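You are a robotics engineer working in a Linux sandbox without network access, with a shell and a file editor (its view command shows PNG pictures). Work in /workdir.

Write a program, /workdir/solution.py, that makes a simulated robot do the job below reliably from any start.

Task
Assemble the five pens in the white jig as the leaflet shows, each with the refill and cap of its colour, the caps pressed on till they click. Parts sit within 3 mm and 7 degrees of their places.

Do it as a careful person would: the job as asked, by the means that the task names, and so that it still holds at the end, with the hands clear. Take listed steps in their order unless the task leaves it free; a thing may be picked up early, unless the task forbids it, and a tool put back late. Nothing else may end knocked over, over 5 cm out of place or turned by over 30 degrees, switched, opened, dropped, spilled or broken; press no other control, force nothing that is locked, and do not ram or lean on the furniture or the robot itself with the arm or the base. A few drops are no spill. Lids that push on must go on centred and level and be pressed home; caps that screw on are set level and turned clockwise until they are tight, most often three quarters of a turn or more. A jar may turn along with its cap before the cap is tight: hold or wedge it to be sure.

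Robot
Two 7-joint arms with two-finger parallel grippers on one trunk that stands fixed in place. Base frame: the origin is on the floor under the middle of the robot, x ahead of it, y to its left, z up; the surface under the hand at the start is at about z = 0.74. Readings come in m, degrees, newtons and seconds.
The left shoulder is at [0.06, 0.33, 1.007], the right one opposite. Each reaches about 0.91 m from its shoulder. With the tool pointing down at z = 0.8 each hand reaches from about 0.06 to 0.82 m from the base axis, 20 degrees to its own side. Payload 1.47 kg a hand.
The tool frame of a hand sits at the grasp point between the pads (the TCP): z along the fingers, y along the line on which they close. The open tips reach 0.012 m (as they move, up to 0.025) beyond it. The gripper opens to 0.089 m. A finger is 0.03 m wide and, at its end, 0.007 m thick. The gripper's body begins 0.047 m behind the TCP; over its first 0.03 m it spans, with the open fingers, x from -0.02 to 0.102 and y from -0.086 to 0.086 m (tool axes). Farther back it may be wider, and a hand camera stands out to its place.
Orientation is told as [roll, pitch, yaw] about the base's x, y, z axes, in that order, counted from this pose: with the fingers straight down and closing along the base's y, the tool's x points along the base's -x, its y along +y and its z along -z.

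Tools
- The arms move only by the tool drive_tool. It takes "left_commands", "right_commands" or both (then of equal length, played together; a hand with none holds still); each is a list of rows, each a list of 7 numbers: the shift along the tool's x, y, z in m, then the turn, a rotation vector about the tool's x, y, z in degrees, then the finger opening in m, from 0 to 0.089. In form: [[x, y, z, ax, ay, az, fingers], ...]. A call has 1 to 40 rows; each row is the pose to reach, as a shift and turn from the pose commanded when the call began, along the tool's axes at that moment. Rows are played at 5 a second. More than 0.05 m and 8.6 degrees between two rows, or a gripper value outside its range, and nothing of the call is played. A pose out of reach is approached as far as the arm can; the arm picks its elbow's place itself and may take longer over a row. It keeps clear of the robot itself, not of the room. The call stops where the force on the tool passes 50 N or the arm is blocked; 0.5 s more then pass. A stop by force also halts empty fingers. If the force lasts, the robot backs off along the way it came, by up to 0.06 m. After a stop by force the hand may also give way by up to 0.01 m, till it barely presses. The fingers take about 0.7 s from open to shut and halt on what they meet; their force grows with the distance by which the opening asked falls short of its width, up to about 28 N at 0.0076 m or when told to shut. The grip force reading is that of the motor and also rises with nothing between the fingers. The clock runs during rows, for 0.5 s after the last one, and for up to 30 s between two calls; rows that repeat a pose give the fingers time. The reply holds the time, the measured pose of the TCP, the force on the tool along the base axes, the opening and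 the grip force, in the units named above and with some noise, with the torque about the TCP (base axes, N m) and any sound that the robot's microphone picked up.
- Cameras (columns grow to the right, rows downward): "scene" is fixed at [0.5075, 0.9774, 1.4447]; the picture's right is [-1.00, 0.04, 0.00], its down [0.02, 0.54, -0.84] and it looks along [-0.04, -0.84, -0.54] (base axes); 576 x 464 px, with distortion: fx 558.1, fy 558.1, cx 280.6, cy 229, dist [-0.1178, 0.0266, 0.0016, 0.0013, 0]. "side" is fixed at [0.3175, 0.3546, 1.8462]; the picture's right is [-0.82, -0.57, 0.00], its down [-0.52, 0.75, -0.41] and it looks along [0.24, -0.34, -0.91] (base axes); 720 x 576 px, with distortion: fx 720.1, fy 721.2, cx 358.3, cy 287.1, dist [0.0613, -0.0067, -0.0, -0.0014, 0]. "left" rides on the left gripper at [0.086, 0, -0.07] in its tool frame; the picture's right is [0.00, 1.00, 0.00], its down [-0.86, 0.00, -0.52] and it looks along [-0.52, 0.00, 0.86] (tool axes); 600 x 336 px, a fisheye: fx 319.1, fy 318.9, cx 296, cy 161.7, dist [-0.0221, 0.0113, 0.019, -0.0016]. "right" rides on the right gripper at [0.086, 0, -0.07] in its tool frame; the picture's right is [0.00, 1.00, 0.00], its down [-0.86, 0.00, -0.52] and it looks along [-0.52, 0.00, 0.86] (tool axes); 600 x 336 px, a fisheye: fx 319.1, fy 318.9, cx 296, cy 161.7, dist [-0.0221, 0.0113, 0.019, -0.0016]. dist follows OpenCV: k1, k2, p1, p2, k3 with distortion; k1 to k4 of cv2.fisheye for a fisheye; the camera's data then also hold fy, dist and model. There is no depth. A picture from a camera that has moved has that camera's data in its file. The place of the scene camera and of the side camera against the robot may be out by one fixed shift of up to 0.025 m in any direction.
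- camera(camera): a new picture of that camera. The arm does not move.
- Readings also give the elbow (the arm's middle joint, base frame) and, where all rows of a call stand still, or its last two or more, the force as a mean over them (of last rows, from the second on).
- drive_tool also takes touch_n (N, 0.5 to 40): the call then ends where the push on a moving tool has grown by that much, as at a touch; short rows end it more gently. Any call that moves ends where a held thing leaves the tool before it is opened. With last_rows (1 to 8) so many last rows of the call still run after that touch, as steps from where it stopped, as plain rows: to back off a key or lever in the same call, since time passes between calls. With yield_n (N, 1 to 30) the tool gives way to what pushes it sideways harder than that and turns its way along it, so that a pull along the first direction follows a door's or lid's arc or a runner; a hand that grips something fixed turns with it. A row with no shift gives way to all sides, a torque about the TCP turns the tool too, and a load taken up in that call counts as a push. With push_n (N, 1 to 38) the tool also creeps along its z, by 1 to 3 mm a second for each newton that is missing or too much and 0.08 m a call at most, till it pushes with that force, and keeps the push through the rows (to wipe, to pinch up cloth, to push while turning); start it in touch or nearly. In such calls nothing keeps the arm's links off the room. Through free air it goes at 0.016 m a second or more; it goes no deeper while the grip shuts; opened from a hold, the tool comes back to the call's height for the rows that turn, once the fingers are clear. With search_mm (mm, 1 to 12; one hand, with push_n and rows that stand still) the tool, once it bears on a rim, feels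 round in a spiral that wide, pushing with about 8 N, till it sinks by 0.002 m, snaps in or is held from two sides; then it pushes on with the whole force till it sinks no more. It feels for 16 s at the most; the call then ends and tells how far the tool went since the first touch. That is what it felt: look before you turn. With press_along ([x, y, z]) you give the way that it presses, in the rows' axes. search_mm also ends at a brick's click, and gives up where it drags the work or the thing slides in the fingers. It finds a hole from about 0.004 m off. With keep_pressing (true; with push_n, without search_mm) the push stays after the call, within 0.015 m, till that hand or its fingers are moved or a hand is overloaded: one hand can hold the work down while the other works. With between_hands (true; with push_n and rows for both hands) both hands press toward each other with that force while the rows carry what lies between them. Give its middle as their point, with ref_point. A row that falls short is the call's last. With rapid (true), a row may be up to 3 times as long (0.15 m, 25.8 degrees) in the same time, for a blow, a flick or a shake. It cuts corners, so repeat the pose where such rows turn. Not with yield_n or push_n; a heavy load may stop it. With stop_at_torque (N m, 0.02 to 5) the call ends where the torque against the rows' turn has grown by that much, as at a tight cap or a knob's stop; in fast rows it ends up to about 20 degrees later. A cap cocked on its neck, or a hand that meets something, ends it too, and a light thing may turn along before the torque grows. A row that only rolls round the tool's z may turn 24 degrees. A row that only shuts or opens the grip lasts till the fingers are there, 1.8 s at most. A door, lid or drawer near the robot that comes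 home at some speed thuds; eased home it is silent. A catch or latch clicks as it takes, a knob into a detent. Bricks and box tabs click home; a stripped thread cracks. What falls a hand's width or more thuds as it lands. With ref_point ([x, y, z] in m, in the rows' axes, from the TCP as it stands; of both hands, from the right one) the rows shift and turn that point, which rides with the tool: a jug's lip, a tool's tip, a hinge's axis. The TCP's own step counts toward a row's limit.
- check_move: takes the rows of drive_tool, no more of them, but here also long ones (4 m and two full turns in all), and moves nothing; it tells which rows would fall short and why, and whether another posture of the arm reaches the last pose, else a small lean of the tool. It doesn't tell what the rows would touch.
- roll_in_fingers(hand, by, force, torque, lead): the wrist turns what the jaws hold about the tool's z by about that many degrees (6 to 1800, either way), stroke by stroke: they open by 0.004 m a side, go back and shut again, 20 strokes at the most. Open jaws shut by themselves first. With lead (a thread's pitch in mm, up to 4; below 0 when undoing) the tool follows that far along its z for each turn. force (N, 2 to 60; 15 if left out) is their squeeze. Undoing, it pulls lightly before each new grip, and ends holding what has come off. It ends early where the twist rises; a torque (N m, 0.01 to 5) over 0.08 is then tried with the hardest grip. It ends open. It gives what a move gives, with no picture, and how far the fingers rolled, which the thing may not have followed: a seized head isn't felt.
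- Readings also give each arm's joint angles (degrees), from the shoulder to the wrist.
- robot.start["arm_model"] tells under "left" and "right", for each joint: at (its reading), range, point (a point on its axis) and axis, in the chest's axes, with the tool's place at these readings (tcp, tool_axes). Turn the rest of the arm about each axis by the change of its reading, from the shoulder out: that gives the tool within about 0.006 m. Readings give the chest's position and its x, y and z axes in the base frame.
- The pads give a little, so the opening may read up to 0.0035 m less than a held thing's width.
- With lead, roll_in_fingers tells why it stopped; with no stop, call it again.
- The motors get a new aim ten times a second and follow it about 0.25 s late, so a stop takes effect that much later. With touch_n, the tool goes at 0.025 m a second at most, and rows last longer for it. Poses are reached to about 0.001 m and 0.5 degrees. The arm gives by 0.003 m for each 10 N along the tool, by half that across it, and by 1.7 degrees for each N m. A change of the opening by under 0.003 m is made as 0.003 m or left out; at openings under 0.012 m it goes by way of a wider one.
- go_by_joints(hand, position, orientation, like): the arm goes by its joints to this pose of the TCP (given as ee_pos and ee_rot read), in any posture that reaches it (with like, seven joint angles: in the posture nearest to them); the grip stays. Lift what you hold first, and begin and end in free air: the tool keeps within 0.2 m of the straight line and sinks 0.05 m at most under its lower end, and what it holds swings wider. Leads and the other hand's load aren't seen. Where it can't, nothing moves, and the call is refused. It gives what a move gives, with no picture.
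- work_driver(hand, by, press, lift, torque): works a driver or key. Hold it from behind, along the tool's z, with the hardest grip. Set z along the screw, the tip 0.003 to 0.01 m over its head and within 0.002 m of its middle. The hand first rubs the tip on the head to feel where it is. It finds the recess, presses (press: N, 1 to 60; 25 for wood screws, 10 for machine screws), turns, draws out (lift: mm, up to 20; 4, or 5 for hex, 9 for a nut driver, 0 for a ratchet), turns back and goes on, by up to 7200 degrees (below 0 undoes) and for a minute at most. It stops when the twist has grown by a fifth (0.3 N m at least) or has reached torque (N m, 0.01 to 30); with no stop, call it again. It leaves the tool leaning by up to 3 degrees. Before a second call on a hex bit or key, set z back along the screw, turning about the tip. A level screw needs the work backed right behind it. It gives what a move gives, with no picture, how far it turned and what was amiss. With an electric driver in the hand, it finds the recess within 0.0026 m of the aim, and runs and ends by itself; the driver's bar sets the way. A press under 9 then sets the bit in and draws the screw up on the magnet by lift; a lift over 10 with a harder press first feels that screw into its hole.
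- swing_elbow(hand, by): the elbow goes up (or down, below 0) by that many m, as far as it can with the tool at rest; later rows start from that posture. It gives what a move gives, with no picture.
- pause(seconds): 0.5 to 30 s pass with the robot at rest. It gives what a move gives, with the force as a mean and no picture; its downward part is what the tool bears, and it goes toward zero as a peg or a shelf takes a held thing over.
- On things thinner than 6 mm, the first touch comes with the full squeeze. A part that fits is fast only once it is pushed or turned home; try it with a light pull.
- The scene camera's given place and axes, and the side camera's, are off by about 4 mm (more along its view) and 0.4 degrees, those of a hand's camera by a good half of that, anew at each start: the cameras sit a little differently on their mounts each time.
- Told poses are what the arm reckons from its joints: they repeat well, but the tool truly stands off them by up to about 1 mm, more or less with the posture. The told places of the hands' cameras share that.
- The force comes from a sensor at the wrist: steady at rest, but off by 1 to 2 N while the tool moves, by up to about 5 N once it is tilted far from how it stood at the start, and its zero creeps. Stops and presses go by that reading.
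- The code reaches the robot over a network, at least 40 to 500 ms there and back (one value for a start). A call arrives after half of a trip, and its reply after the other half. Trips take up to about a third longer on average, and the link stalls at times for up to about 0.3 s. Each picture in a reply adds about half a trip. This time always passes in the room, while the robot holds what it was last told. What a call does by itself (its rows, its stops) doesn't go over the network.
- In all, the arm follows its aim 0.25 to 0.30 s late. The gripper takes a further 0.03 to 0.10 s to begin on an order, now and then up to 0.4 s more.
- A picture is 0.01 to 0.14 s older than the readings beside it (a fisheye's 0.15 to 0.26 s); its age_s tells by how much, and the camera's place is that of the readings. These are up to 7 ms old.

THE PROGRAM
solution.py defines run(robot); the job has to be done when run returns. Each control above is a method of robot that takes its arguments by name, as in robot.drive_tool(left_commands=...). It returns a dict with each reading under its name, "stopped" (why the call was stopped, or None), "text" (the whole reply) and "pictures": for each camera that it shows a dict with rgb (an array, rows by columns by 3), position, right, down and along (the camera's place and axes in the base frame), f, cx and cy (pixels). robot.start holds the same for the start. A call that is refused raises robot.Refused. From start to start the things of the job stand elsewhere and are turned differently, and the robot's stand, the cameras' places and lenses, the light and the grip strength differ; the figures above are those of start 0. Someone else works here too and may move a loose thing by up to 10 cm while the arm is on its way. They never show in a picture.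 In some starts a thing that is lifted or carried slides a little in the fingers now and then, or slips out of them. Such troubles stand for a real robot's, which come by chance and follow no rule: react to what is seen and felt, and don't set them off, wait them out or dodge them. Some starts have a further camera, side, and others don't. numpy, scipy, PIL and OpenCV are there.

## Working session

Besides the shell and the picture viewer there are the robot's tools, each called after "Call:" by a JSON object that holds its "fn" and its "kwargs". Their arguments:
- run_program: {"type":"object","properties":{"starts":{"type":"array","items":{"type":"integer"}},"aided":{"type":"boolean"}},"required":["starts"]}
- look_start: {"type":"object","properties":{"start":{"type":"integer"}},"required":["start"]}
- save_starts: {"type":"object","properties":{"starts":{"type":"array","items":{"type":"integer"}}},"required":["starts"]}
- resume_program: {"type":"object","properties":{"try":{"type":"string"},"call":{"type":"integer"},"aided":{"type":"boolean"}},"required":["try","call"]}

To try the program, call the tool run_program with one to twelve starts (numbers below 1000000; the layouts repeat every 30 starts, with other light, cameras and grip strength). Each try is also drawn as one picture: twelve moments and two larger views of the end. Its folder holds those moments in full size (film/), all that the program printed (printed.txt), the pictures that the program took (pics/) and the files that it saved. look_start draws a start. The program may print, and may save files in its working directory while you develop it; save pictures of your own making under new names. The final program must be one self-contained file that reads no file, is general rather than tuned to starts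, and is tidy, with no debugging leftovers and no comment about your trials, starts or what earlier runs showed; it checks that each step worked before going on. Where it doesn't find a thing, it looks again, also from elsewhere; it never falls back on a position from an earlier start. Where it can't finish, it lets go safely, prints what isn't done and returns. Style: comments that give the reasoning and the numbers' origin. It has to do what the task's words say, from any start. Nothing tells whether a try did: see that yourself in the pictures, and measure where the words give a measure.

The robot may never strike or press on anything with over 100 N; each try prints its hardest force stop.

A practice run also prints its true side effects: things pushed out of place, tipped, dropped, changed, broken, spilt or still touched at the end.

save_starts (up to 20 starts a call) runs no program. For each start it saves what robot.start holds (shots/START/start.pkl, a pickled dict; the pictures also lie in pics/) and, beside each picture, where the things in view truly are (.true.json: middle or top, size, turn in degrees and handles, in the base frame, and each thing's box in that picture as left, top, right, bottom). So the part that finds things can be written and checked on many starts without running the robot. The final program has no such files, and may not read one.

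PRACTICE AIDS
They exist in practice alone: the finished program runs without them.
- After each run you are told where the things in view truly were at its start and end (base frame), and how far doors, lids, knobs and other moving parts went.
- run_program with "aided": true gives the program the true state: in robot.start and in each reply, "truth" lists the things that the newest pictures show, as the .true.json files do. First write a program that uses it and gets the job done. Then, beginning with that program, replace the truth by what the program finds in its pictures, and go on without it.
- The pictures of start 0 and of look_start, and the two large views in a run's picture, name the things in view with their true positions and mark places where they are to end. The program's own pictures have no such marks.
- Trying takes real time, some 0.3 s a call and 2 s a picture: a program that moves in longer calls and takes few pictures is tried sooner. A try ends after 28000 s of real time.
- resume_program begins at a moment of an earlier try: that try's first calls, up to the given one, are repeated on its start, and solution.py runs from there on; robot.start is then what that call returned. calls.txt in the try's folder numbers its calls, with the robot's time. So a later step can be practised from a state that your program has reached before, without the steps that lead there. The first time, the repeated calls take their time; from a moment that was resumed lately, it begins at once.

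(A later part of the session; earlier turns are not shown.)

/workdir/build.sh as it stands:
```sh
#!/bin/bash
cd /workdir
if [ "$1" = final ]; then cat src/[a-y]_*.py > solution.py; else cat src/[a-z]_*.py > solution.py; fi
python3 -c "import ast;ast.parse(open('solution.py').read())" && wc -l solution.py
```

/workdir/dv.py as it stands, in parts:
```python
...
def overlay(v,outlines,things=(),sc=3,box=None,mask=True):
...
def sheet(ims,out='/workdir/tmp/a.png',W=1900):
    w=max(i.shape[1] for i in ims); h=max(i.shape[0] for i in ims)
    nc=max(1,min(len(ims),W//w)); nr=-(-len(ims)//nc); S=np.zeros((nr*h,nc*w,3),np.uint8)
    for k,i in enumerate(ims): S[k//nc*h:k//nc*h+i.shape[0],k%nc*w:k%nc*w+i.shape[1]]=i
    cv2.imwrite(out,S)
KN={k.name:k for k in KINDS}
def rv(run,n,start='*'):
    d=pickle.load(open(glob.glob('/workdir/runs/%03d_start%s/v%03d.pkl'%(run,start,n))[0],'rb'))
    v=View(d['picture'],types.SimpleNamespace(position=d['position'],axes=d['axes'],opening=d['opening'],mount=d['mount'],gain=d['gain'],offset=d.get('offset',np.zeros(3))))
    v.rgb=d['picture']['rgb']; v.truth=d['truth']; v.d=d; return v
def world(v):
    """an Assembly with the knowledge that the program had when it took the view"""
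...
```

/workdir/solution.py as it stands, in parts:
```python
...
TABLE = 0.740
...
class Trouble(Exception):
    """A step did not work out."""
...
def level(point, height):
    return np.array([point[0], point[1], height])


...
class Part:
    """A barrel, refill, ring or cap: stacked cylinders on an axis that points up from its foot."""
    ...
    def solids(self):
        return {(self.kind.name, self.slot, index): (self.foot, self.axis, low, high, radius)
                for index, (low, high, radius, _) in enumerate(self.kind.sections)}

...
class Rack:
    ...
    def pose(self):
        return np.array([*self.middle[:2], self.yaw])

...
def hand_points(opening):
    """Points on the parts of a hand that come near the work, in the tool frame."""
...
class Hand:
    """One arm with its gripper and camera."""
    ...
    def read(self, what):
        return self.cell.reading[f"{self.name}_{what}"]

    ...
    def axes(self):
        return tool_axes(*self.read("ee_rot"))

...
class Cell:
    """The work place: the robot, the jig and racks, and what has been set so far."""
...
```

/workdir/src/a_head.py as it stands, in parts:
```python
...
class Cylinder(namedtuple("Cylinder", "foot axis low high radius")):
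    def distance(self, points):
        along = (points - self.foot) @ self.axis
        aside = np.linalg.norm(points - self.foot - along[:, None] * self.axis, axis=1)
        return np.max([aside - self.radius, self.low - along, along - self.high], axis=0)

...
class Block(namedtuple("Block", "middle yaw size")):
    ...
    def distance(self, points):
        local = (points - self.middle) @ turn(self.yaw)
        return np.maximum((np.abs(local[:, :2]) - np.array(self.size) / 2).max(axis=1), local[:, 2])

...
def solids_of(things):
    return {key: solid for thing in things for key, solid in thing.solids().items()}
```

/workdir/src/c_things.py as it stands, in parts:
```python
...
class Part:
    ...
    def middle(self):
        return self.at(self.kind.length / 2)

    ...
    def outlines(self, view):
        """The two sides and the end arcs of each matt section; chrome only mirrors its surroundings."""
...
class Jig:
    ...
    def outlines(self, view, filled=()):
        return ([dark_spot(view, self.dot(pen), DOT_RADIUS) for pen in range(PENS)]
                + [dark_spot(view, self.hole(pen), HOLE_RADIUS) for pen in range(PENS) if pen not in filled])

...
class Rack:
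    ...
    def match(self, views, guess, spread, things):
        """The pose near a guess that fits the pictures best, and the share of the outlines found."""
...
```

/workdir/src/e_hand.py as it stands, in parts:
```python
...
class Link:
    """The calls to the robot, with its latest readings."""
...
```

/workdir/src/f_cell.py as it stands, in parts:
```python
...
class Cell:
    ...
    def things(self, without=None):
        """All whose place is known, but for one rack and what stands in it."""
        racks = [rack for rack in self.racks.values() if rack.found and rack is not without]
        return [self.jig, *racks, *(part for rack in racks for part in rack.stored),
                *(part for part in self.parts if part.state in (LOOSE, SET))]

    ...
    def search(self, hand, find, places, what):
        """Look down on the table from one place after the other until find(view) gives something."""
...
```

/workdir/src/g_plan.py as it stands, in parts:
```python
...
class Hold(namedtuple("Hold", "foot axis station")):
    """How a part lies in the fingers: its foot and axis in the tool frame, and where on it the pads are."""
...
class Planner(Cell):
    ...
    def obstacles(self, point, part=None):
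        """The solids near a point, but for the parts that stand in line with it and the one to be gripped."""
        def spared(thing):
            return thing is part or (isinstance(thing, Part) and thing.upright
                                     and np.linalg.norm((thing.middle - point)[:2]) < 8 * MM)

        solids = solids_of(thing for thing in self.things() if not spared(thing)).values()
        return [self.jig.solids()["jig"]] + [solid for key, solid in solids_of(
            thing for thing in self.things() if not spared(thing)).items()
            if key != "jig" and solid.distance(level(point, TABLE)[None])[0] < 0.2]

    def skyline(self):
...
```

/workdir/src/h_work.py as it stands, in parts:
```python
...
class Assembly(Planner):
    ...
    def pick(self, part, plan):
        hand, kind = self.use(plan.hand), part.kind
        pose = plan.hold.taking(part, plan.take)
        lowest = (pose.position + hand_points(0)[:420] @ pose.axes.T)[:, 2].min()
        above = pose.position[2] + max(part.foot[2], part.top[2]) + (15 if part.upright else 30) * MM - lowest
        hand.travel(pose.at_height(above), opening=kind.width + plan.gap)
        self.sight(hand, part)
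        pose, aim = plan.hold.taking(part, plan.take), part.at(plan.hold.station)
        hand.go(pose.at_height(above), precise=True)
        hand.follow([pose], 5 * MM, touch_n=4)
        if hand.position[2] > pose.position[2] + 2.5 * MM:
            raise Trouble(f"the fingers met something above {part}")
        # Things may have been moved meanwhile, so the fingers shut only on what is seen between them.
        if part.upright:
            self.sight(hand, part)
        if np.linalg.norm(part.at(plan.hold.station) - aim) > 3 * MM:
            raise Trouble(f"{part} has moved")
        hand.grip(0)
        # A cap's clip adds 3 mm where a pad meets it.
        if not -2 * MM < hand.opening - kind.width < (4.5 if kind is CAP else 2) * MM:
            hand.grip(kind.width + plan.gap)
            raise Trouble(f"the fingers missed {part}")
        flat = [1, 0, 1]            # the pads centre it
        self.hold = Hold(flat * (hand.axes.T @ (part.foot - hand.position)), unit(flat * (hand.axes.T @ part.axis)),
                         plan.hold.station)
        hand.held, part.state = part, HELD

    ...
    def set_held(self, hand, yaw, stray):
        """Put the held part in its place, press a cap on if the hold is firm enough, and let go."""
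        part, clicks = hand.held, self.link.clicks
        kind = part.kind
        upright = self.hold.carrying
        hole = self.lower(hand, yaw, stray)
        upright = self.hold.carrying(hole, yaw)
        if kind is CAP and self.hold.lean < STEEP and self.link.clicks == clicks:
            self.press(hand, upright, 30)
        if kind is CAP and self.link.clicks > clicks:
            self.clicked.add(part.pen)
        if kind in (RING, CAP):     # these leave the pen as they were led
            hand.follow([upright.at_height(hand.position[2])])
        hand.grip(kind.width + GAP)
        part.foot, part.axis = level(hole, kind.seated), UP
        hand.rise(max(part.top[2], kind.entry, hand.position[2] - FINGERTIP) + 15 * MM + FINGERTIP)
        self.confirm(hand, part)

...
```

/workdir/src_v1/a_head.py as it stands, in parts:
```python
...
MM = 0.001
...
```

```bash
cd /workdir && python3 - <<'EOF'
import re
p='src/g_plan.py'; s=open(p).read()
s=s.replace('''        solids = solids_of(thing for thing in self.things() if not spared(thing)).values()
        return [self.jig.solids()["jig"]] + [solid for key, solid in solids_of(
            thing for thing in self.things() if not spared(thing)).items()
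            if key != "jig" and solid.distance(level(point, TABLE)[None])[0] < 0.2]
''','''        solids = solids_of(thing for thing in self.things() if not spared(thing))
        return [solid for key, solid in solids.items()
                if key == "jig" or solid.distance(level(point, TABLE)[None])[0] < 0.2]
''')
open(p,'w').write(s)
p='src/h_work.py'; s=open(p).read()
s=s.replace('''        upright = self.hold.carrying
        hole = self.lower''','''        hole = self.lower''')
s=s.replace('''        lowest = (pose.position + hand_points(0)[:420] @ pose.axes.T)[:, 2].min()
''','''        lowest = (pose.position + hand_points(0) @ pose.axes.T)[:, 2].min()
''')
open(p,'w').write(s)
EOF
cat > src/z_dev.py <<'EOF'


# ======== development hooks (not part of the final program)
import pickle, time, traceback, functools
np.set_printoptions(suppress=True,linewidth=250)
_N=[0]; _CELL=[None]; _TRUTH=[None]
def _f(v):
    if isinstance(v,Hold): return f"Hold(foot {np.round(v.foot*1000,1)} lean {v.lean:.1f} side {np.degrees(v.axis[1]):.1f} st {v.station*1000:.0f})"
    if isinstance(v,Hand): return v.name
    if isinstance(v,Part): return f"{v}[{v.state} mid {v.middle.round(4)} ax {v.axis.round(2)}]"
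    if isinstance(v,tuple): return '('+', '.join(_f(a) for a in v)+')'
    if isinstance(v,np.ndarray): return str(v.round(4)).replace('\n','')
    if isinstance(v,View): return 'view'
    if isinstance(v,float): return '%.4g'%v
    return str(v)
_LOG=open('log.txt','w')
def _log(*a): print('%6.1f'%_CELL[0].link.reading['time_s'],*a,file=_LOG,flush=True)
_init=Cell.__init__
def _i(self,robot): _init(self,robot); _CELL[0]=self
Cell.__init__=_i
def _picture(self,camera):
    r=self.robot.camera(camera=camera); _TRUTH[0]=r.get('truth'); self.last=r['pictures'][camera]; return self.last
Link.picture=_picture
_lk=Hand.look
def _look(self):
    view=_lk(self); _N[0]+=1; c=_CELL[0]; view.n=_N[0]
    pickle.dump(dict(picture=self.link.last,position=self.position,axes=self.axes,opening=self.opening,mount=self.mount,gain=self.gain,offset=self.offset,truth=_TRUTH[0],hand=self.name,
        jig=c.jig and (*c.jig.middle[:2],c.jig.yaw),racks=[(r.found,r.pose) for r in c.racks.values()],
        parts=[(p.state,p.pen,p.foot,p.axis,p.tint,p.misses) for p in c.parts],hold=getattr(c,'hold',None) and tuple(c.hold)),open('v%03d.pkl'%_N[0],'wb'))
    _log('   look',_N[0],self.name,_f(self.position),self.read('ee_rot'))
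    return view
Hand.look=_look
_call=Link.call
def _c(self,control,**a):
    try: s=_call(self,control,**a)
    except Trouble: _log('   REFUSED',control,a); raise
    r=self.reading; n=a.get('hand') or ('left' if 'left_commands' in a else 'right'); g={k:v for k,v in a.items() if 'commands' not in k and control=='drive_tool'}
    _log('   drive' if s or g or r.get('heard') or abs(r[n+'_contact_force'][2])>3 else '     .',control[:2],len(a.get(n+'_commands',())),g,r[n+'_ee_pos'],r[n+'_ee_rot'],'F',r[n+'_contact_force'],'op',r[n+'_opening'],'J',np.round(r[n+'_joint angles']).astype(int),(s or '')[:70],r.get('heard') or '')
    return s
Link.call=_c
def _true(p,r=0.015):
    e=''
    for th in _TRUTH[0] or []:
        if p.kind.name in th['name'] and 'centre' in th and np.linalg.norm(np.array(th['centre'])-p.middle)<r:
            e=f"true-est {np.round((np.array(th['centre'])-p.middle)*1000,1)} tilt {th['tilt']} yaw {th.get('yaw')}"
    return e
_loc=Part.locate
def _l(self,views,modes,things,**k):
    f,t=self.foot,self.top; s=_loc(self,views,modes,things,**k)
    if 'least' not in k: _log('   locate',self,'%.2f'%s,'dfoot',np.round((self.foot-f)*1000,1),'dtop',np.round((self.top-t)*1000,1),'tilt %.1f'%np.degrees(np.arccos(self.axis[2])),_true(self))
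    return s
Part.locate=_l
def _wrap(cls,name,after=None):
    f=getattr(cls,name)
    def g(self,*a,**k):
        t=time.process_time(); r=f(self,*a,**k); _log(name,*[str(x) for x in a if isinstance(x,Part)],'->',_f(r),after(self,*a) if after else '','(%.1fs)'%(time.process_time()-t)); return r
    setattr(cls,name,g)
_wrap(Planner,'plan')
for n in ('pick','sight_held'): _wrap(Assembly,n,lambda s,*a:_f(s.hold))
for n in ('set_held','put_down','press','push','install'): _wrap(Assembly,n)
_wrap(Cell,'seek',lambda s,p:_f(p)+_true(p,0.03))
_wrap(Cell,'calibrate',lambda s,h,*a:(_f(h.mount),_f(h.offset),_f(s.jig.middle),_f(s.jig.yaw),_f(h.gain)))
_wrap(Cell,'read_colours',lambda s,r,*a:[int(p.pen) for p in r.parts])
_wrap(Rack,'find',lambda s,*a:_f(s.pose)); _wrap(Rack,'follow',lambda s,*a:_f(s.pose))
_ti=Trouble.__init__
def _t(self,*a): _ti(self,*a); _log('TROUBLE',*a); _log(_CELL[0].link.reading['text'][:1500] if 'reach' in a[0] else '')
Trouble.__init__=_t
_print=print
def print(*a,**k): _print(*a,*([] if k else ['[v%d t%.0f]'%(_N[0],_CELL[0].link.reading['time_s'])]),**k)
EOF
./build.sh; python3 -c "exec(open('solution.py').read())"; rm -f log.txt
```

```text
1672 solution.py
```

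Call:
{"fn": "run_program", "kwargs": {"starts": [0,1,2,3,4,5], "aided": true}}

```text
start 0: the program ran to its end; ended at 887 s after 539 calls; force stops 0; side effects: none; picture: runs/019_start0/film.png
truly, at the start (base frame, m): pen barrel middle [0.666, 0.277, 0.789], turned -78.0 degrees; pen refill middle [0.599, 0.208, 0.795], turned -78.0 degrees; centre ring middle [0.508, -0.201, 0.768], turned -92.0 degrees; pen barrel middle [0.549, 0.251, 0.789], turned -78.0 degrees; pen refill middle [0.717, 0.234, 0.795], turned -78.0 degrees; centre ring middle [0.548, -0.202, 0.768], turned -92.0 degrees; pen barrel middle [0.705, 0.286, 0.789], turned -78.0 degrees; pen refill middle [0.638, 0.217, 0.795], turned -78.0 degrees; centre ring middle [0.588, -0.203, 0.768], turned -92.0 degrees; pen barrel middle [0.588, 0.26, 0.789], turned -78.0 degrees; pen refill middle [0.56, 0.199, 0.795], turned -78.0 degrees; centre ring middle [0.628, -0.205, 0.768], turned -92.0 degrees; pen barrel middle [0.627, 0.269, 0.789], turned -78.0 degrees; pen refill middle [0.678, 0.226, 0.795], turned -78.0 degrees; centre ring middle [0.668, -0.206, 0.768], turned -92.0 degrees; pen cap middle [0.588, -0.255, 0.784], turned -92.0 degrees
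truly, at the end (base frame, m): pen barrel middle [0.638, 0.06, 0.789], turned -94.0 degrees; pen refill middle [0.637, 0.059, 0.813], turned -93.0 degrees; centre ring middle [0.637, 0.06, 0.82], turned -97.0 degrees; pen barrel middle [0.638, 0.02, 0.789], turned -92.0 degrees; pen refill middle [0.639, 0.02, 0.813], turned -75.0 degrees; centre ring middle [0.638, 0.02, 0.82], turned -52.0 degrees; pen barrel middle [0.637, -0.02, 0.789], turned -103.0 degrees; pen refill middle [0.636, -0.02, 0.813], turned -94.0 degrees; centre ring middle [0.636, -0.02, 0.82], turned -51.0 degrees; pen barrel middle [0.638, -0.06, 0.789], turned -94.0 degrees; pen refill middle [0.639, -0.06, 0.813], turned -93.0 degrees; centre ring middle [0.638, -0.06, 0.82], turned -78.0 degrees; pen barrel middle [0.638, -0.1, 0.789], turned -100.0 degrees; pen refill middle [0.637, -0.101, 0.813], turned -88.0 degrees; centre ring middle [0.637, -0.1, 0.82], turned -52.0 degrees; pen cap middle [0.637, 0.059, 0.855], turned -90.0 degrees
All five pens are assembled. [v99 t887]

start 1: the program ran to its end; ended at 1239 s after 658 calls; force stops 0; side effects: none; picture: runs/019_start1/film.png
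truly, at the start (base frame, m): pen barrel middle [0.633, 0.293, 0.789], turned -88.0 degrees; pen refill middle [0.555, 0.238, 0.795], turned -88.0 degrees; centre ring middle [0.567, -0.098, 0.768], turned -90.0 degrees; pen barrel middle [0.513, 0.289, 0.789], turned -88.0 degrees; pen refill middle [0.675, 0.242, 0.795], turned -88.0 degrees; centre ring middle [0.607, -0.097, 0.768], turned -90.0 degrees; pen barrel middle [0.673, 0.295, 0.789], turned -88.0 degrees; pen refill middle [0.595, 0.239, 0.795], turned -88.0 degrees; centre ring middle [0.647, -0.097, 0.768], turned -90.0 degrees; pen barrel middle [0.553, 0.291, 0.789], turned -88.0 degrees; pen refill middle [0.515, 0.236, 0.795], turned -88.0 degrees; centre ring middle [0.687, -0.097, 0.768], turned -90.0 degrees; pen barrel middle [0.593, 0.292, 0.789], turned -88.0 degrees; pen refill middle [0.636, 0.24, 0.795], turned -88.0 degrees; centre ring middle [0.727, -0.097, 0.768], turned -90.0 degrees; pen cap middle [0.648, -0.149, 0.784], turned -90.0 degrees
truly, at the end (base frame, m): pen barrel middle [0.638, 0.16, 0.789], turned -104.0 degrees; pen refill middle [0.638, 0.16, 0.813], turned -89.0 degrees; centre ring middle [0.638, 0.16, 0.82], turned -20.0 degrees; pen barrel middle [0.638, 0.12, 0.789], turned -96.0 degrees; pen refill middle [0.638, 0.119, 0.813], turned -109.0 degrees; centre ring middle [0.638, 0.12, 0.82], turned 30.0 degrees; pen barrel middle [0.637, 0.08, 0.789], turned -106.0 degrees; pen refill middle [0.636, 0.08, 0.813], turned -96.0 degrees; centre ring middle [0.636, 0.08, 0.82], turned 11.0 degrees; pen barrel middle [0.638, 0.04, 0.789], turned -102.0 degrees; pen refill middle [0.639, 0.04, 0.813], turned -102.0 degrees; centre ring middle [0.638, 0.04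, 0.82], turned -44.0 degrees; pen barrel middle [0.638, 0.0, 0.789], turned -105.0 degrees; pen refill middle [0.639, 0.0, 0.813], turned -116.0 degrees; centre ring middle [0.638, 0.0, 0.82], turned -90.0 degrees; pen cap middle [0.64, 0.16, 0.855], turned -90.0 degrees
Trying again: the refill of pen 4 is not where it was. [v40 t236]
Trying again: the refill of pen 4 is not where it was. [v46 t277]
Trying again: the refill of pen 4 is not where it was. [v52 t314]
Trying again: the refill of pen 4 is not where it was. [v58 t355]
Trying again: the refill of pen 4 is not where it was. [v64 t396]
Trying again: the refill of pen 4 is not where it was. [v70 t437]
Trying again: the refill of pen 1 is not where it was. [v80 t509]
Trying again: the refill of pen 1 is not where it was. [v86 t550]
Trying again: the refill of pen 1 is not where it was. [v92 t590]
Trying again: the refill of pen 1 is not where it was. [v98 t631]
Trying again: the refill of pen 3 is not where it was. [v108 t701]
All five pens are assembled. [v164 t1239]

start 2: the program ran to its end; ended at 757 s after 480 calls; force stops 0; side effects: none; picture: runs/019_start2/film.png
truly, at the start (base frame, m): pen barrel middle [0.674, 0.245, 0.789], turned -106.0 degrees; pen refill middle [0.583, 0.216, 0.795], turned -106.0 degrees; centre ring middle [0.45, -0.045, 0.768], turned -126.0 degrees; pen barrel middle [0.559, 0.278, 0.789], turned -106.0 degrees; pen refill middle [0.699, 0.183, 0.795], turned -106.0 degrees; centre ring middle [0.483, -0.068, 0.768], turned -126.0 degrees; pen barrel middle [0.713, 0.234, 0.789], turned -106.0 degrees; pen refill middle [0.622, 0.205, 0.795], turned -106.0 degrees; centre ring middle [0.515, -0.092, 0.768], turned -126.0 degrees; pen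 barrel middle [0.597, 0.267, 0.789], turned -106.0 degrees; pen refill middle [0.544, 0.227, 0.795], turned -106.0 degrees; centre ring middle [0.547, -0.115, 0.768], turned -126.0 degrees; pen barrel middle [0.636, 0.256, 0.789], turned -106.0 degrees; pen refill middle [0.661, 0.194, 0.795], turned -106.0 degrees; centre ring middle [0.58, -0.139, 0.768], turned -126.0 degrees; pen cap middle [0.486, -0.135, 0.784], turned -126.0 degrees
truly, at the end (base frame, m): pen barrel middle [0.588, 0.11, 0.789], turned -99.0 degrees; pen refill middle [0.587, 0.109, 0.813], turned -115.0 degrees; centre ring middle [0.587, 0.109, 0.82], turned -89.0 degrees; pen barrel middle [0.587, 0.07, 0.789], turned -107.0 degrees; pen refill middle [0.586, 0.07, 0.813], turned -119.0 degrees; centre ring middle [0.586, 0.071, 0.82], turned 158.0 degrees; pen barrel middle [0.588, 0.03, 0.789], turned -112.0 degrees; pen refill middle [0.587, 0.03, 0.813], turned -122.0 degrees; centre ring middle [0.586, 0.029, 0.82], turned 159.0 degrees; pen barrel middle [0.588, -0.01, 0.789], turned -111.0 degrees; pen refill middle [0.588, -0.01, 0.813], turned -122.0 degrees; centre ring middle [0.588, -0.01, 0.82], turned 158.0 degrees; pen barrel middle [0.588, -0.05, 0.789], turned -130.0 degrees; pen refill middle [0.586, -0.05, 0.813], turned -130.0 degrees; centre ring middle [0.586, -0.05, 0.82], turned 179.0 degrees; pen cap middle [0.588, 0.109, 0.855], turned -90.0 degrees
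All five pens are assembled. [v100 t757]

start 3: the program ran to its end; ended at 798 s after 479 calls; force stops 0; side effects: none; picture: runs/019_start3/film.png
truly, at the start (base frame, m): pen barrel middle [0.563, 0.204, 0.789], turned -77.0 degrees; pen refill middle [0.498, 0.135, 0.795], turned -77.0 degrees; centre ring middle [0.412, -0.237, 0.768], turned -86.0 degrees; pen barrel middle [0.446, 0.177, 0.789], turned -77.0 degrees; pen refill middle [0.615, 0.162, 0.795], turned -77.0 degrees; centre ring middle [0.452, -0.234, 0.768], turned -86.0 degrees; pen barrel middle [0.602, 0.214, 0.789], turned -77.0 degrees; pen refill middle [0.537, 0.144, 0.795], turned -77.0 degrees; centre ring middle [0.492, -0.23, 0.768], turned -86.0 degrees; pen barrel middle [0.485, 0.186, 0.789], turned -77.0 degrees; pen refill middle [0.459, 0.125, 0.795], turned -77.0 degrees; centre ring middle [0.532, -0.227, 0.768], turned -86.0 degrees; pen barrel middle [0.524, 0.195, 0.789], turned -77.0 degrees; pen refill middle [0.576, 0.153, 0.795], turned -77.0 degrees; centre ring middle [0.572, -0.224, 0.768], turned -86.0 degrees; pen cap middle [0.497, -0.282, 0.784], turned -86.0 degrees
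truly, at the end (base frame, m): pen barrel middle [0.588, 0.06, 0.789], turned -86.0 degrees; pen refill middle [0.587, 0.059, 0.813], turned -90.0 degrees; centre ring middle [0.587, 0.059, 0.82], turned -94.0 degrees; pen barrel middle [0.588, 0.02, 0.789], turned -98.0 degrees; pen refill middle [0.588, 0.02, 0.813], turned -98.0 degrees; centre ring middle [0.588, 0.02, 0.82], turned -84.0 degrees; pen barrel middle [0.588, -0.02, 0.789], turned -92.0 degrees; pen refill middle [0.589, -0.02, 0.813], turned -102.0 degrees; centre ring middle [0.588, -0.02, 0.82], turned -80.0 degrees; pen barrel middle [0.588, -0.06, 0.789], turned -101.0 degrees; pen refill middle [0.587, -0.061, 0.813], turned -91.0 degrees; centre ring middle [0.588, -0.061, 0.82], turned -80.0 degrees; pen barrel middle [0.588, -0.1, 0.789], turned -100.0 degrees; pen refill middle [0.588, -0.1, 0.813], turned -101.0 degrees; centre ring middle [0.588, -0.1, 0.82], turned -73.0 degrees; pen cap middle [0.588, 0.059, 0.855], turned -87.0 degrees
All five pens are assembled. [v99 t798]

start 4: the program ran to its end; ended at 788 s after 474 calls; force stops 0; side effects: none; picture: runs/019_start4/film.png
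truly, at the start (base frame, m): pen barrel middle [0.655, 0.18, 0.789], turned -91.0 degrees; pen refill middle [0.574, 0.128, 0.795], turned -91.0 degrees; centre ring middle [0.526, -0.301, 0.768], turned -77.0 degrees; pen barrel middle [0.535, 0.181, 0.789], turned -91.0 degrees; pen refill middle [0.694, 0.126, 0.795], turned -91.0 degrees; centre ring middle [0.565, -0.292, 0.768], turned -77.0 degrees; pen barrel middle [0.695, 0.179, 0.789], turned -91.0 degrees; pen refill middle [0.614, 0.127, 0.795], turned -91.0 degrees; centre ring middle [0.604, -0.283, 0.768], turned -77.0 degrees; pen barrel middle [0.575, 0.181, 0.789], turned -91.0 degrees; pen refill middle [0.534, 0.128, 0.795], turned -91.0 degrees; centre ring middle [0.643, -0.274, 0.768], turned -77.0 degrees; pen barrel middle [0.615, 0.18, 0.789], turned -91.0 degrees; pen refill middle [0.655, 0.127, 0.795], turned -91.0 degrees; centre ring middle [0.682, -0.265, 0.768], turned -77.0 degrees; pen cap middle [0.617, -0.333, 0.784], turned -77.0 degrees
truly, at the end (base frame, m): pen barrel middle [0.638, 0.01, 0.789], turned -106.0 degrees; pen refill middle [0.638, 0.01, 0.813], turned -90.0 degrees; centre ring middle [0.638, 0.01, 0.82], turned -97.0 degrees; pen barrel middle [0.638, -0.03, 0.789], turned -102.0 degrees; pen refill middle [0.639, -0.029, 0.813], turned -96.0 degrees; centre ring middle [0.638, -0.029, 0.82], turned -76.0 degrees; pen barrel middle [0.638, -0.07, 0.789], turned -132.0 degrees; pen refill middle [0.638, -0.07, 0.813], turned -100.0 degrees; centre ring middle [0.638, -0.07, 0.82], turned -77.0 degrees; pen barrel middle [0.638, -0.109, 0.789], turned -116.0 degrees; pen refill middle [0.637, -0.109, 0.813], turned -99.0 degrees; centre ring middle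 [0.637, -0.109, 0.82], turned -77.0 degrees; pen barrel middle [0.638, -0.15, 0.789], turned -115.0 degrees; pen refill middle [0.639, -0.15, 0.813], turned -115.0 degrees; centre ring middle [0.638, -0.15, 0.82], turned -78.0 degrees; pen cap middle [0.64, 0.01, 0.855], turned -91.0 degrees
All five pens are assembled. [v99 t788]

start 5: the program ran to its end; ended at 1169 s after 634 calls; force stops 0; side effects: none; picture: runs/019_start5/film.png
truly, at the start (base frame, m): pen barrel middle [0.641, 0.195, 0.789], turned -102.0 degrees; pen refill middle [0.552, 0.159, 0.795], turned -102.0 degrees; centre ring middle [0.507, -0.192, 0.768], turned -91.0 degrees; pen barrel middle [0.523, 0.219, 0.789], turned -102.0 degrees; pen refill middle [0.67, 0.135, 0.795], turned -102.0 degrees; centre ring middle [0.547, -0.192, 0.768], turned -91.0 degrees; pen barrel middle [0.68, 0.187, 0.789], turned -102.0 degrees; pen refill middle [0.591, 0.151, 0.795], turned -102.0 degrees; centre ring middle [0.587, -0.193, 0.768], turned -91.0 degrees; pen barrel middle [0.562, 0.211, 0.789], turned -102.0 degrees; pen refill middle [0.513, 0.167, 0.795], turned -102.0 degrees; centre ring middle [0.627, -0.194, 0.768], turned -91.0 degrees; pen barrel middle [0.602, 0.203, 0.789], turned -102.0 degrees; pen refill middle [0.631, 0.143, 0.795], turned -102.0 degrees; centre ring middle [0.667, -0.195, 0.768], turned -91.0 degrees; pen cap middle [0.588, -0.245, 0.784], turned -91.0 degrees
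truly, at the end (base frame, m): pen barrel middle [0.538, 0.06, 0.789], turned -109.0 degrees; pen refill middle [0.552, 0.158, 0.795], turned -102.0 degrees; centre ring middle [0.507, -0.192, 0.768], turned -91.0 degrees; pen barrel middle [0.538, 0.02, 0.789], turned -146.0 degrees; pen refill middle [0.538, 0.02, 0.813], turned -131.0 degrees; centre ring middle [0.538, 0.02, 0.82], turned -78.0 degrees; pen barrel middle [0.538, -0.02, 0.789], turned -120.0 degrees; pen refill middle [0.539, -0.02, 0.813], turned -131.0 degrees; centre ring middle [0.538, -0.02, 0.82], turned -52.0 degrees; pen barrel middle [0.538, -0.06, 0.789], turned -118.0 degrees; pen refill middle [0.513, 0.167, 0.795], turned -102.0 degrees; centre ring middle [0.627, -0.194, 0.768], turned -91.0 degrees; pen barrel middle [0.538, -0.1, 0.789], turned -126.0 degrees; pen refill middle [0.536, -0.1, 0.813], turned -141.0 degrees; centre ring middle [0.536, -0.1, 0.82], turned 8.0 degrees; pen cap middle [0.587, -0.245, 0.784], turned -91.0 degrees
Trying again: the refill of pen 4 is not where it was. [v40 t234]
Trying again: the refill of pen 4 is not where it was. [v46 t273]
Trying again: the refill of pen 4 is not where it was. [v52 t318]
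Trying again: the refill of pen 4 is not where it was. [v58 t357]
Trying again: the refill of pen 4 is not where it was. [v64 t396]
Trying again: the refill of pen 4 is not where it was. [v70 t438]
Trying again: the refill of pen 4 is not where it was. [v76 t478]
Trying again: the refill of pen 4 is not where it was. [v82 t517]
Trying again: the refill of pen 1 is not where it was. [v84 t528]
Trying again: the refill of pen 1 is not where it was. [v90 t567]
Trying again: the refill of pen 1 is not where it was. [v96 t606]
Trying again: the refill of pen 1 is not where it was. [v102 t644]
Trying again: the refill of pen 1 is not where it was. [v108 t683]
Trying again: the refill of pen 1 is not where it was. [v114 t722]
Trying again: the refill of pen 1 is not where it was. [v120 t761]
Trying again: the refill of pen 1 is not where it was. [v126 t800]
Not done: the refill of pen 4 is not in its place; the refill of pen 1 is not in its place. [v162 t1169]
```

```bash
cd /workdir && grep -n -m1 -B22 -A3 TROUBLE runs/019_start5/log.txt | cut -c1-230; grep -c . runs/019_start5/log.txt; grep "locate the refill" runs/019_start5/log.txt | cut -c1-170 | head -50
```

```text
189- 213.0      . dr 3 {} [0.538, -0.0196, 0.8732] [0.0, 0.0, -55.0] F [-0.2, 0.4, -0.4] op 0.0141 J [ 20  30  20  94 -12  58 168]  
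190- 214.2      . dr 3 {} [0.5387, -0.0202, 0.873] [0.0, 0.0, -55.0] F [-0.1, 0.3, -0.5] op 0.0141 J [ 20  30  20  94 -12  58 168]  
191- 215.4      . dr 3 {} [0.5387, -0.0202, 0.8731] [0.0, 0.0, -55.0] F [-0.1, 0.2, -0.5] op 0.0141 J [ 20  30  20  94 -12  58 168]  
192- 219.8    drive dr 19 {'touch_n': 4} [0.5381, -0.02, 0.8249] [0.0, 0.4, -55.0] F [0.5, -0.5, -0.7] op 0.0141 J [ 21  34  18  96 -13  53 169]  
193- 220.8      . dr 1 {} [0.5381, -0.0199, 0.825] [0.0, 0.4, -55.0] F [-0.2, 0.4, -0.1] op 0.024 J [ 21  34  18  96 -13  53 169]  
194- 222.4      . dr 5 {} [0.5377, -0.0192, 0.8716] [0.0, 0.4, -55.0] F [0.0, 0.2, -0.3] op 0.024 J [ 21  30  19  94 -11  58 168]  
195- 222.4    look 38 left [ 0.5373 -0.0182  0.8716] [0.0, 0.4, -55.0]
196- 222.4    locate the barrel of pen 3 0.71 dfoot [ 0.1 -0.2 -0. ] dtop [-0.   0.1 -0. ] tilt 0.2 true-est [ 0.2 -0.3  0. ] tilt 0 yaw -118.0
197- 222.4 set_held -> None  (0.4s)
198- 222.4 install the barrel of pen 3 -> True  (1.5s)
199- 222.4 plan the refill of pen 4 -> (0.09052, left, Hold(foot [ 0.   0.  96.8] lean -0.0 side 0.0 st 85), 0.01, -40, -55)  (0.0s)
200- 224.6      . dr 6 {} [0.5373, -0.0194, 0.9349] [0.0, 0.4, -55.0] F [-0.3, 0.2, -0.3] op 0.024 J [ 21  26  19  88  -9  67 167]  
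201- 227.0      . dr 9 {} [0.5136, 0.1669, 0.8841] [0.0, -0.2, -40.1] F [-0.2, 0.3, -0.3] op 0.0147 J [  8   8  12 122  -2  50 161]  
202- 227.0    look 39 left [0.5132 0.1679 0.8841] [0.0, -0.2, -40.1]
203- 227.0 follow -> True [  0.5966   0.177  -11.2363] (0.3s)
204- 227.0    locate the refill of pen 4 0.96 dfoot [0.3 0.4 0. ] dtop [-0.8 -0.4 -0. ] tilt 0.8 true-est [-0.9 -0.1  0. ] tilt 1 yaw -102.0
205- 228.7      . dr 3 {} [0.513, 0.1663, 0.8834] [0.1, 0.2, -40.1] F [0.0, 0.2, -0.1] op 0.0147 J [  9   8  12 122  -2  50 162]  
206- 229.9      . dr 3 {} [0.5122, 0.1655, 0.8843] [0.1, 0.2, -40.1] F [-0.2, 0.5, -0.2] op 0.0147 J [  9   8  12 122  -2  51 162]  
207- 231.1      . dr 3 {} [0.5138, 0.1657, 0.8832] [0.0, -0.3, -39.6] F [0.0, 0.3, -0.3] op 0.0147 J [  9   8  12 122  -2  50 162]  
208- 234.0    drive dr 11 {'touch_n': 4} [0.5123, 0.1662, 0.8433] [0.0, -0.2, -40.1] F [0.0, 0.2, -0.2] op 0.0147 J [  9  12  11 124  -3  44 162]  
209- 234.0    look 40 left [0.5119 0.1672 0.8433] [0.0, -0.2, -40.1]
210- 234.0 follow -> False [  0.5966   0.177  -11.2363] (0.3s)
211: 234.0 TROUBLE the refill of pen 4 is not where it was
212- 234.0 
213- 237.2      . dr 11 {} [0.5133, 0.1658, 0.9798] [-0.3, 0.2, -40.1] F [0.0, 0.2, -0.3] op 0.0147 J [  9   2  11 112   0  66 160]  
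214- 238.8      . dr 5 {} [0.5137, 0.1662, 0.9802] [0.1, 0.1, -29.9] F [-0.2, 0.2, -0.2] op 0.089 J [  9   2  11 112   0  66 170]  
958
 227.0    locate the refill of pen 4 0.96 dfoot [0.3 0.4 0. ] dtop [-0.8 -0.4 -0. ] tilt 0.8 true-est [-0.9 -0.1  0. ] tilt 1 yaw -102.0
 265.6    locate the refill of pen 4 0.96 dfoot [0.4 0.4 0. ] dtop [-0.9 -0.3 -0. ] tilt 0.8 true-est [-0.9  0.   0. ] tilt 1 yaw -102.0
 311.3    locate the refill of pen 4 0.96 dfoot [0.3 0.4 0. ] dtop [-0.7 -0.4 -0. ] tilt 0.8 true-est [-0.9 -0.1  0. ] tilt 1 yaw -102.0
 349.9    locate the refill of pen 4 0.96 dfoot [0.3 0.4 0. ] dtop [-0.9 -0.4 -0. ] tilt 0.8 true-est [-0.8  0.   0. ] tilt 1 yaw -102.0
 389.1    locate the refill of pen 4 0.96 dfoot [0.3 0.4 0. ] dtop [-0.9 -0.2 -0. ] tilt 0.8 true-est [-1.1 -0.3  0. ] tilt 1 yaw -102.0
 431.5    locate the refill of pen 4 0.96 dfoot [0.3 0.4 0. ] dtop [-0.8 -0.3 -0. ] tilt 0.8 true-est [-0.7 -0.   0. ] tilt 1 yaw -102.0
 470.8    locate the refill of pen 4 0.96 dfoot [0.4 0.5 0. ] dtop [-0.9 -0.3 -0. ] tilt 0.9 true-est [-0.6 -0.3  0. ] tilt 1 yaw -102.0
 509.9    locate the refill of pen 4 0.96 dfoot [0.4 0.4 0. ] dtop [-0.8 -0.5 -0. ] tilt 0.9 true-est [-0.9 -0.3  0. ] tilt 1 yaw -102.0
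 521.5    locate the refill of pen 1 1.00 dfoot [0.1 0.1 0. ] dtop [-0.2 -2.  -0. ] tilt 1.3 true-est [-0.1 -0.2  0. ] tilt 1 yaw -102.0
 560.3    locate the refill of pen 1 1.00 dfoot [0.1 0.1 0. ] dtop [-0.2 -1.8 -0. ] tilt 1.1 true-est [-0.1 -0.5  0. ] tilt 1 yaw -102.0
 598.7    locate the refill of pen 1 1.00 dfoot [0.1 0.1 0. ] dtop [-0.5 -2.  -0. ] tilt 1.3 true-est [-0.1 -0.6  0. ] tilt 1 yaw -102.0
 637.5    locate the refill of pen 1 1.00 dfoot [-0.1 -0.2  0. ] dtop [-0.8 -2.2 -0. ] tilt 1.3 true-est [-0.1 -0.5  0. ] tilt 1 yaw -102.0
 676.3    locate the refill of pen 1 1.00 dfoot [0.1 0.2 0. ] dtop [-0.  -1.6 -0. ] tilt 1.1 true-est [ 0.1 -0.6  0. ] tilt 1 yaw -102.0
 715.0    locate the refill of pen 1 1.00 dfoot [0.1 0.2 0. ] dtop [-0.2 -1.5 -0. ] tilt 1.0 true-est [ 0.2 -0.6  0. ] tilt 1 yaw -102.0
 754.0    locate the refill of pen 1 1.00 dfoot [0.4 0.6 0. ] dtop [-1.1 -0.  -0. ] tilt 1.0 true-est [-0.7  0.2  0. ] tilt 1 yaw -102.0
 792.5    locate the refill of pen 1 1.00 dfoot [0.2 0.3 0. ] dtop [-0.2 -1.5 -0. ] tilt 1.1 true-est [-0.  -0.6  0. ] tilt 1 yaw -102.0
 803.9    locate the refill of pen 3 0.99 dfoot [-0.  -0.1  0. ] dtop [-0.9 -2.  -0. ] tilt 1.2 true-est [-0.5 -0.5  0. ] tilt 1 yaw -102.0
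 810.8    locate the refill of pen 3 0.99 dfoot [-0.3 -0.4  0. ] dtop [-1.6 -2.2 -0. ] tilt 1.4 true-est [-0.5 -0.3  0. ] tilt 1 yaw -102.0
 819.0    locate the refill of pen 3 0.97 dfoot [-0.5 -0.2 -0.3] dtop [-0.2 -0.2 -0.3] tilt 0.2 true-est [ 0.3  0.4 -0. ] tilt 0 yaw -126.0
 828.4    locate the refill of pen 3 0.95 dfoot [-0.1 -0.  -0. ] dtop [-1.   0.7 -0. ] tilt 0.7 true-est [-0.2 -0.7  0. ] tilt 1 yaw -129.0
 832.4    locate the refill of pen 5 0.99 dfoot [0.2 0.3 0. ] dtop [ 1.  -1.7 -0. ] tilt 1.2 true-est [-0.  -0.8  0. ] tilt 2 yaw -102.0
 839.3    locate the refill of pen 5 0.97 dfoot [0.3 0.5 0. ] dtop [ 1.2 -1.5 -0. ] tilt 1.3 true-est [ 0.3 -0.6  0. ] tilt 2 yaw -102.0
 848.1    locate the refill of pen 5 0.98 dfoot [-0.5  0.   0.1] dtop [-0.2 -0.2  0.1] tilt 0.3 true-est [ 0.3 -0.7 -0.2] tilt 1 yaw -128.0
 857.5    locate the refill of pen 5 0.82 dfoot [0. 0. 0.] dtop [ 0.1  0.6 -0. ] tilt 0.6 true-est [0.3 0.1 0. ] tilt 0 yaw -139.0
 861.9    locate the refill of pen 2 0.99 dfoot [0.2 0.3 0. ] dtop [ 1.1 -1.3 -0. ] tilt 1.1 true-est [-0.1 -0.6  0. ] tilt 2 yaw -102.0
 868.8    locate the refill of pen 2 0.99 dfoot [0.3 0.5 0. ] dtop [ 0.8 -1.1 -0. ] tilt 1.0 true-est [ 0.3 -1.   0. ] tilt 2 yaw -102.0
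 877.2    locate the refill of pen 2 0.99 dfoot [-0.5 -0.1  0.4] dtop [-0.2 -0.2  0.4] tilt 0.2 true-est [ 0.3 -0.5 -0.6] tilt 1 yaw -118.0
 886.6    locate the refill of pen 2 0.84 dfoot [ 0.  0. -0.] dtop [-0.9 -0.2  0. ] tilt 0.2 true-est [ 0.6 -0.4  0. ] tilt 0 yaw -129.0
 911.1    locate the refill of pen 2 0.91 dfoot [-0. -0.  0.] dtop [-1.  -0.3  0. ] tilt 0.4 true-est [0.9 0.  0. ] tilt 0 yaw -129.0
 924.6    locate the refill of pen 2 0.93 dfoot [-0.1 -0.1  0. ] dtop [-0.2 -0.7  0. ] tilt 0.2 true-est [0.5 0.  0. ] tilt 0 yaw -130.0
 944.9    locate the refill of pen 3 0.95 dfoot [ 0.1  0.1 -0. ] dtop [-0.9  0.6 -0. ] tilt 0.9 true-est [ 0.  -0.4  0. ] tilt 1 yaw -129.0
 958.5    locate the refill of pen 3 0.98 dfoot [-0.1 -0.   0. ] dtop [ 0.3 -0.   0. ] tilt 0.4 true-est [ 0.4 -0.4  0. ] tilt 0 yaw -129.0
 980.6    locate the refill of pen 5 0.84 dfoot [ 0.1  0.2 -0. ] dtop [-0.1  0.4 -0. ] tilt 0.6 true-est [0.7 0.5 0. ] tilt 0 yaw -139.0
 993.7    locate the refill of pen 5 0.91 dfoot [ 0.1  0.2 -0. ] dtop [0.2 0.1 0. ] tilt 0.5 true-est [ 0.6 -0.6  0. ] tilt 0 yaw -139.0
1013.1    locate the refill of pen 3 1.00 dfoot [-0. -0. -0.] dtop [ 0.5 -0.1  0. ] tilt 0.1 true-est [0.3 0.1 0. ] tilt 0 yaw -129.0
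1067.9    locate the refill of pen 5 0.91 dfoot [-0.   0.3 -0. ] dtop [-0.1  0.4 -0. ] tilt 0.4 true-est [ 0.6 -0.4  0. ] tilt 0 yaw -139.0
1125.3    locate the refill of pen 2 1.00 dfoot [-0.   0.2 -0. ] dtop [-0.4 -0.4 -0. ] tilt 0.4 true-est [ 0.8 -0.   0. ] tilt 0 yaw -130.0
```

```bash
cd /workdir && cat > ov.py <<'EOF'
# ov.py run:start scale box kind pen n... : overlay of a part as known at that time (+ rack with R)
from dv import *
run,st=sys.argv[1].split(':'); sc=int(sys.argv[2]); box=tuple(map(int,sys.argv[3].split(','))) if ',' in sys.argv[3] else (0,0,600,336)
ims=[]
for a in sys.argv[4:]:
    f=a.split(':'); s=f[0] if len(f)==4 else st; n,kn,pen=f[-3:]
    v=rv(int(run),int(n),s); c=world(v)
    p=[p for p in c.parts if p.kind.name==kn and p.pen==int(pen)-1][0]
    im=overlay(v,p.outlines(v),c.things(),sc,box); cv2.putText(im,a,(5,20),0,0.7,(0,255,255),2); ims.append(im)
sheet(ims)
EOF
python3 ov.py 19:5 3 200,60,400,300 39:refill:4 40:refill:4 83:refill:1 84:refill:1 1:39:refill:4 1:40:refill:4
```

```text
(no output)
```

View /workdir/tmp/a.png

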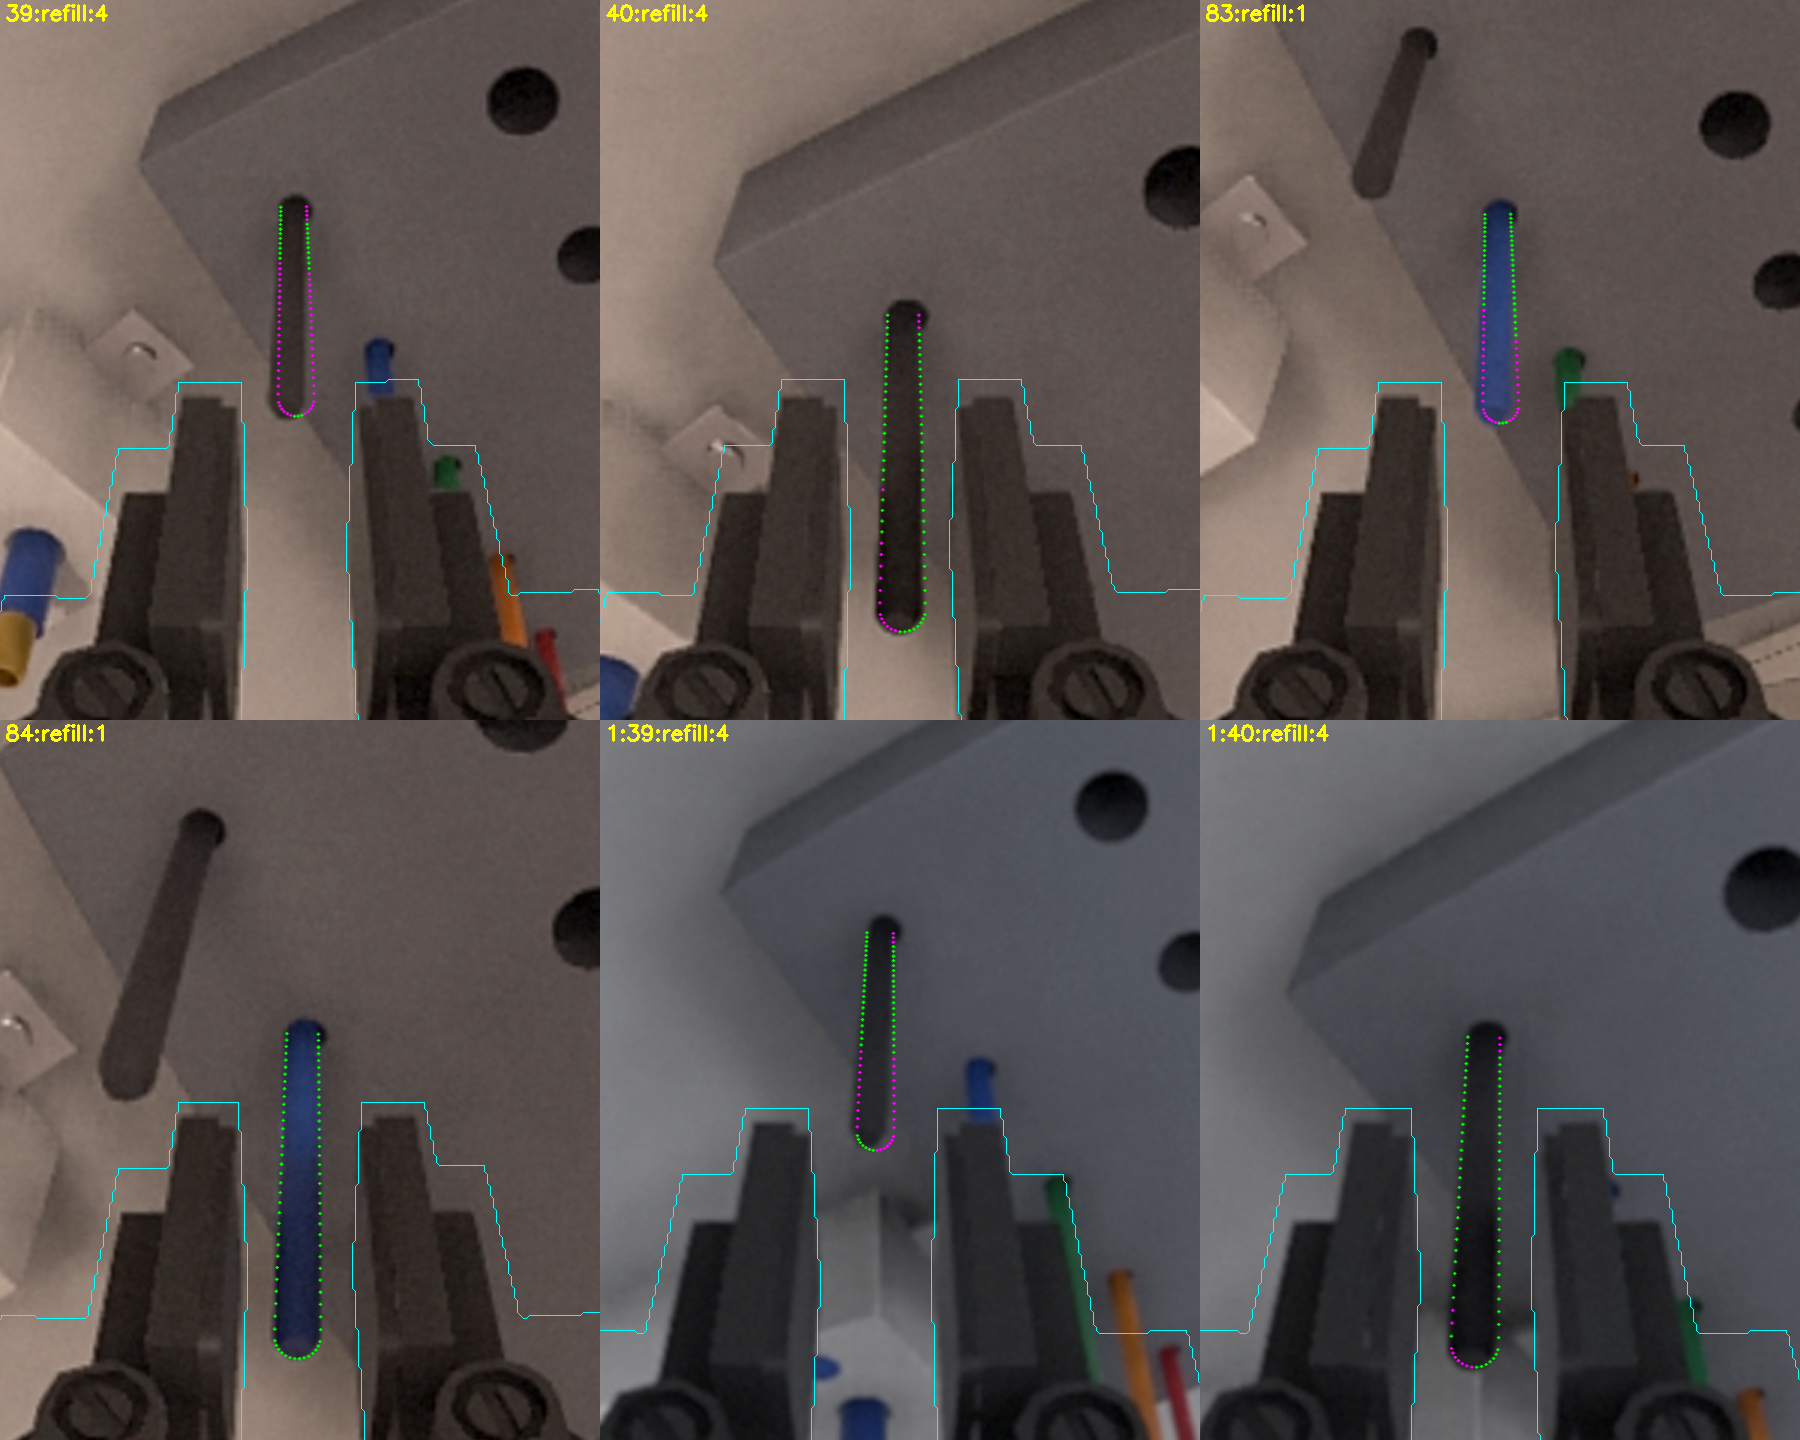

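```bash
cd /workdir && cat > t19.py <<'EOF'
from dv import *
import re,collections
from multiprocessing import Pool
def job(st):
    L=open(f'runs/019_start{st}/log.txt').read().split('\n'); out=[]; k=0
    for i,l in enumerate(L):
        m=re.search(r'plan the (\w+) of',l)
        if m: kind=m[1]; k=0
        m=re.search(r'look (\d+) ',l)
        if m and ' follow' in L[i+1] and int(m[1])>17:
            k+=1
            if k>2: continue
            v=rv(19,int(m[1]),st); c=world(v); r=c.racks[c.left if v.d['hand']=='left' else c.right]
            pose,s=r.match([v],r.pose,[2*MM,2*MM,1],c.things(without=r))
            out.append((kind,k,round(s,2),st,int(m[1]),((pose-r.pose)*[1000,1000,1]).round(1)))
    return out
R=sum(Pool(6).map(job,range(6)),[])
for kind in KN:
    for k in (1,2):
        r=sorted([x for x in R if x[:2]==(kind,k)],key=lambda x:x[2]); print(kind,k,len(r),[x[2:5] for x in r[:5]],'med',r[len(r)//2][2],'maxshift',np.abs([x[5] for x in r]).max(0))
EOF
nproc; OMP_NUM_THREADS=1 python3 t19.py
```

```text
2multiprocessing.pool.RemoteTraceback: 
"""
Traceback (most recent call last):
  File "/workdir/t19.py", line 15, in job
    out.append((kind,k,round(s,2),st,int(m[1]),((pose-r.pose)*[1000,1000,1]).round(1)))
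                ^^^^
UnboundLocalError: cannot access local variable 'kind' where it is not associated with a value
"""

The above exception was the direct cause of the following exception:

Traceback (most recent call last):
  File "/workdir/t19.py", line 17, in <module>
    R=sum(Pool(6).map(job,range(6)),[])
          ~~~~~~~~~~~^^^^^^^^^^^^^^
UnboundLocalError: cannot access local variable 'kind' where it is not associated with a value
```

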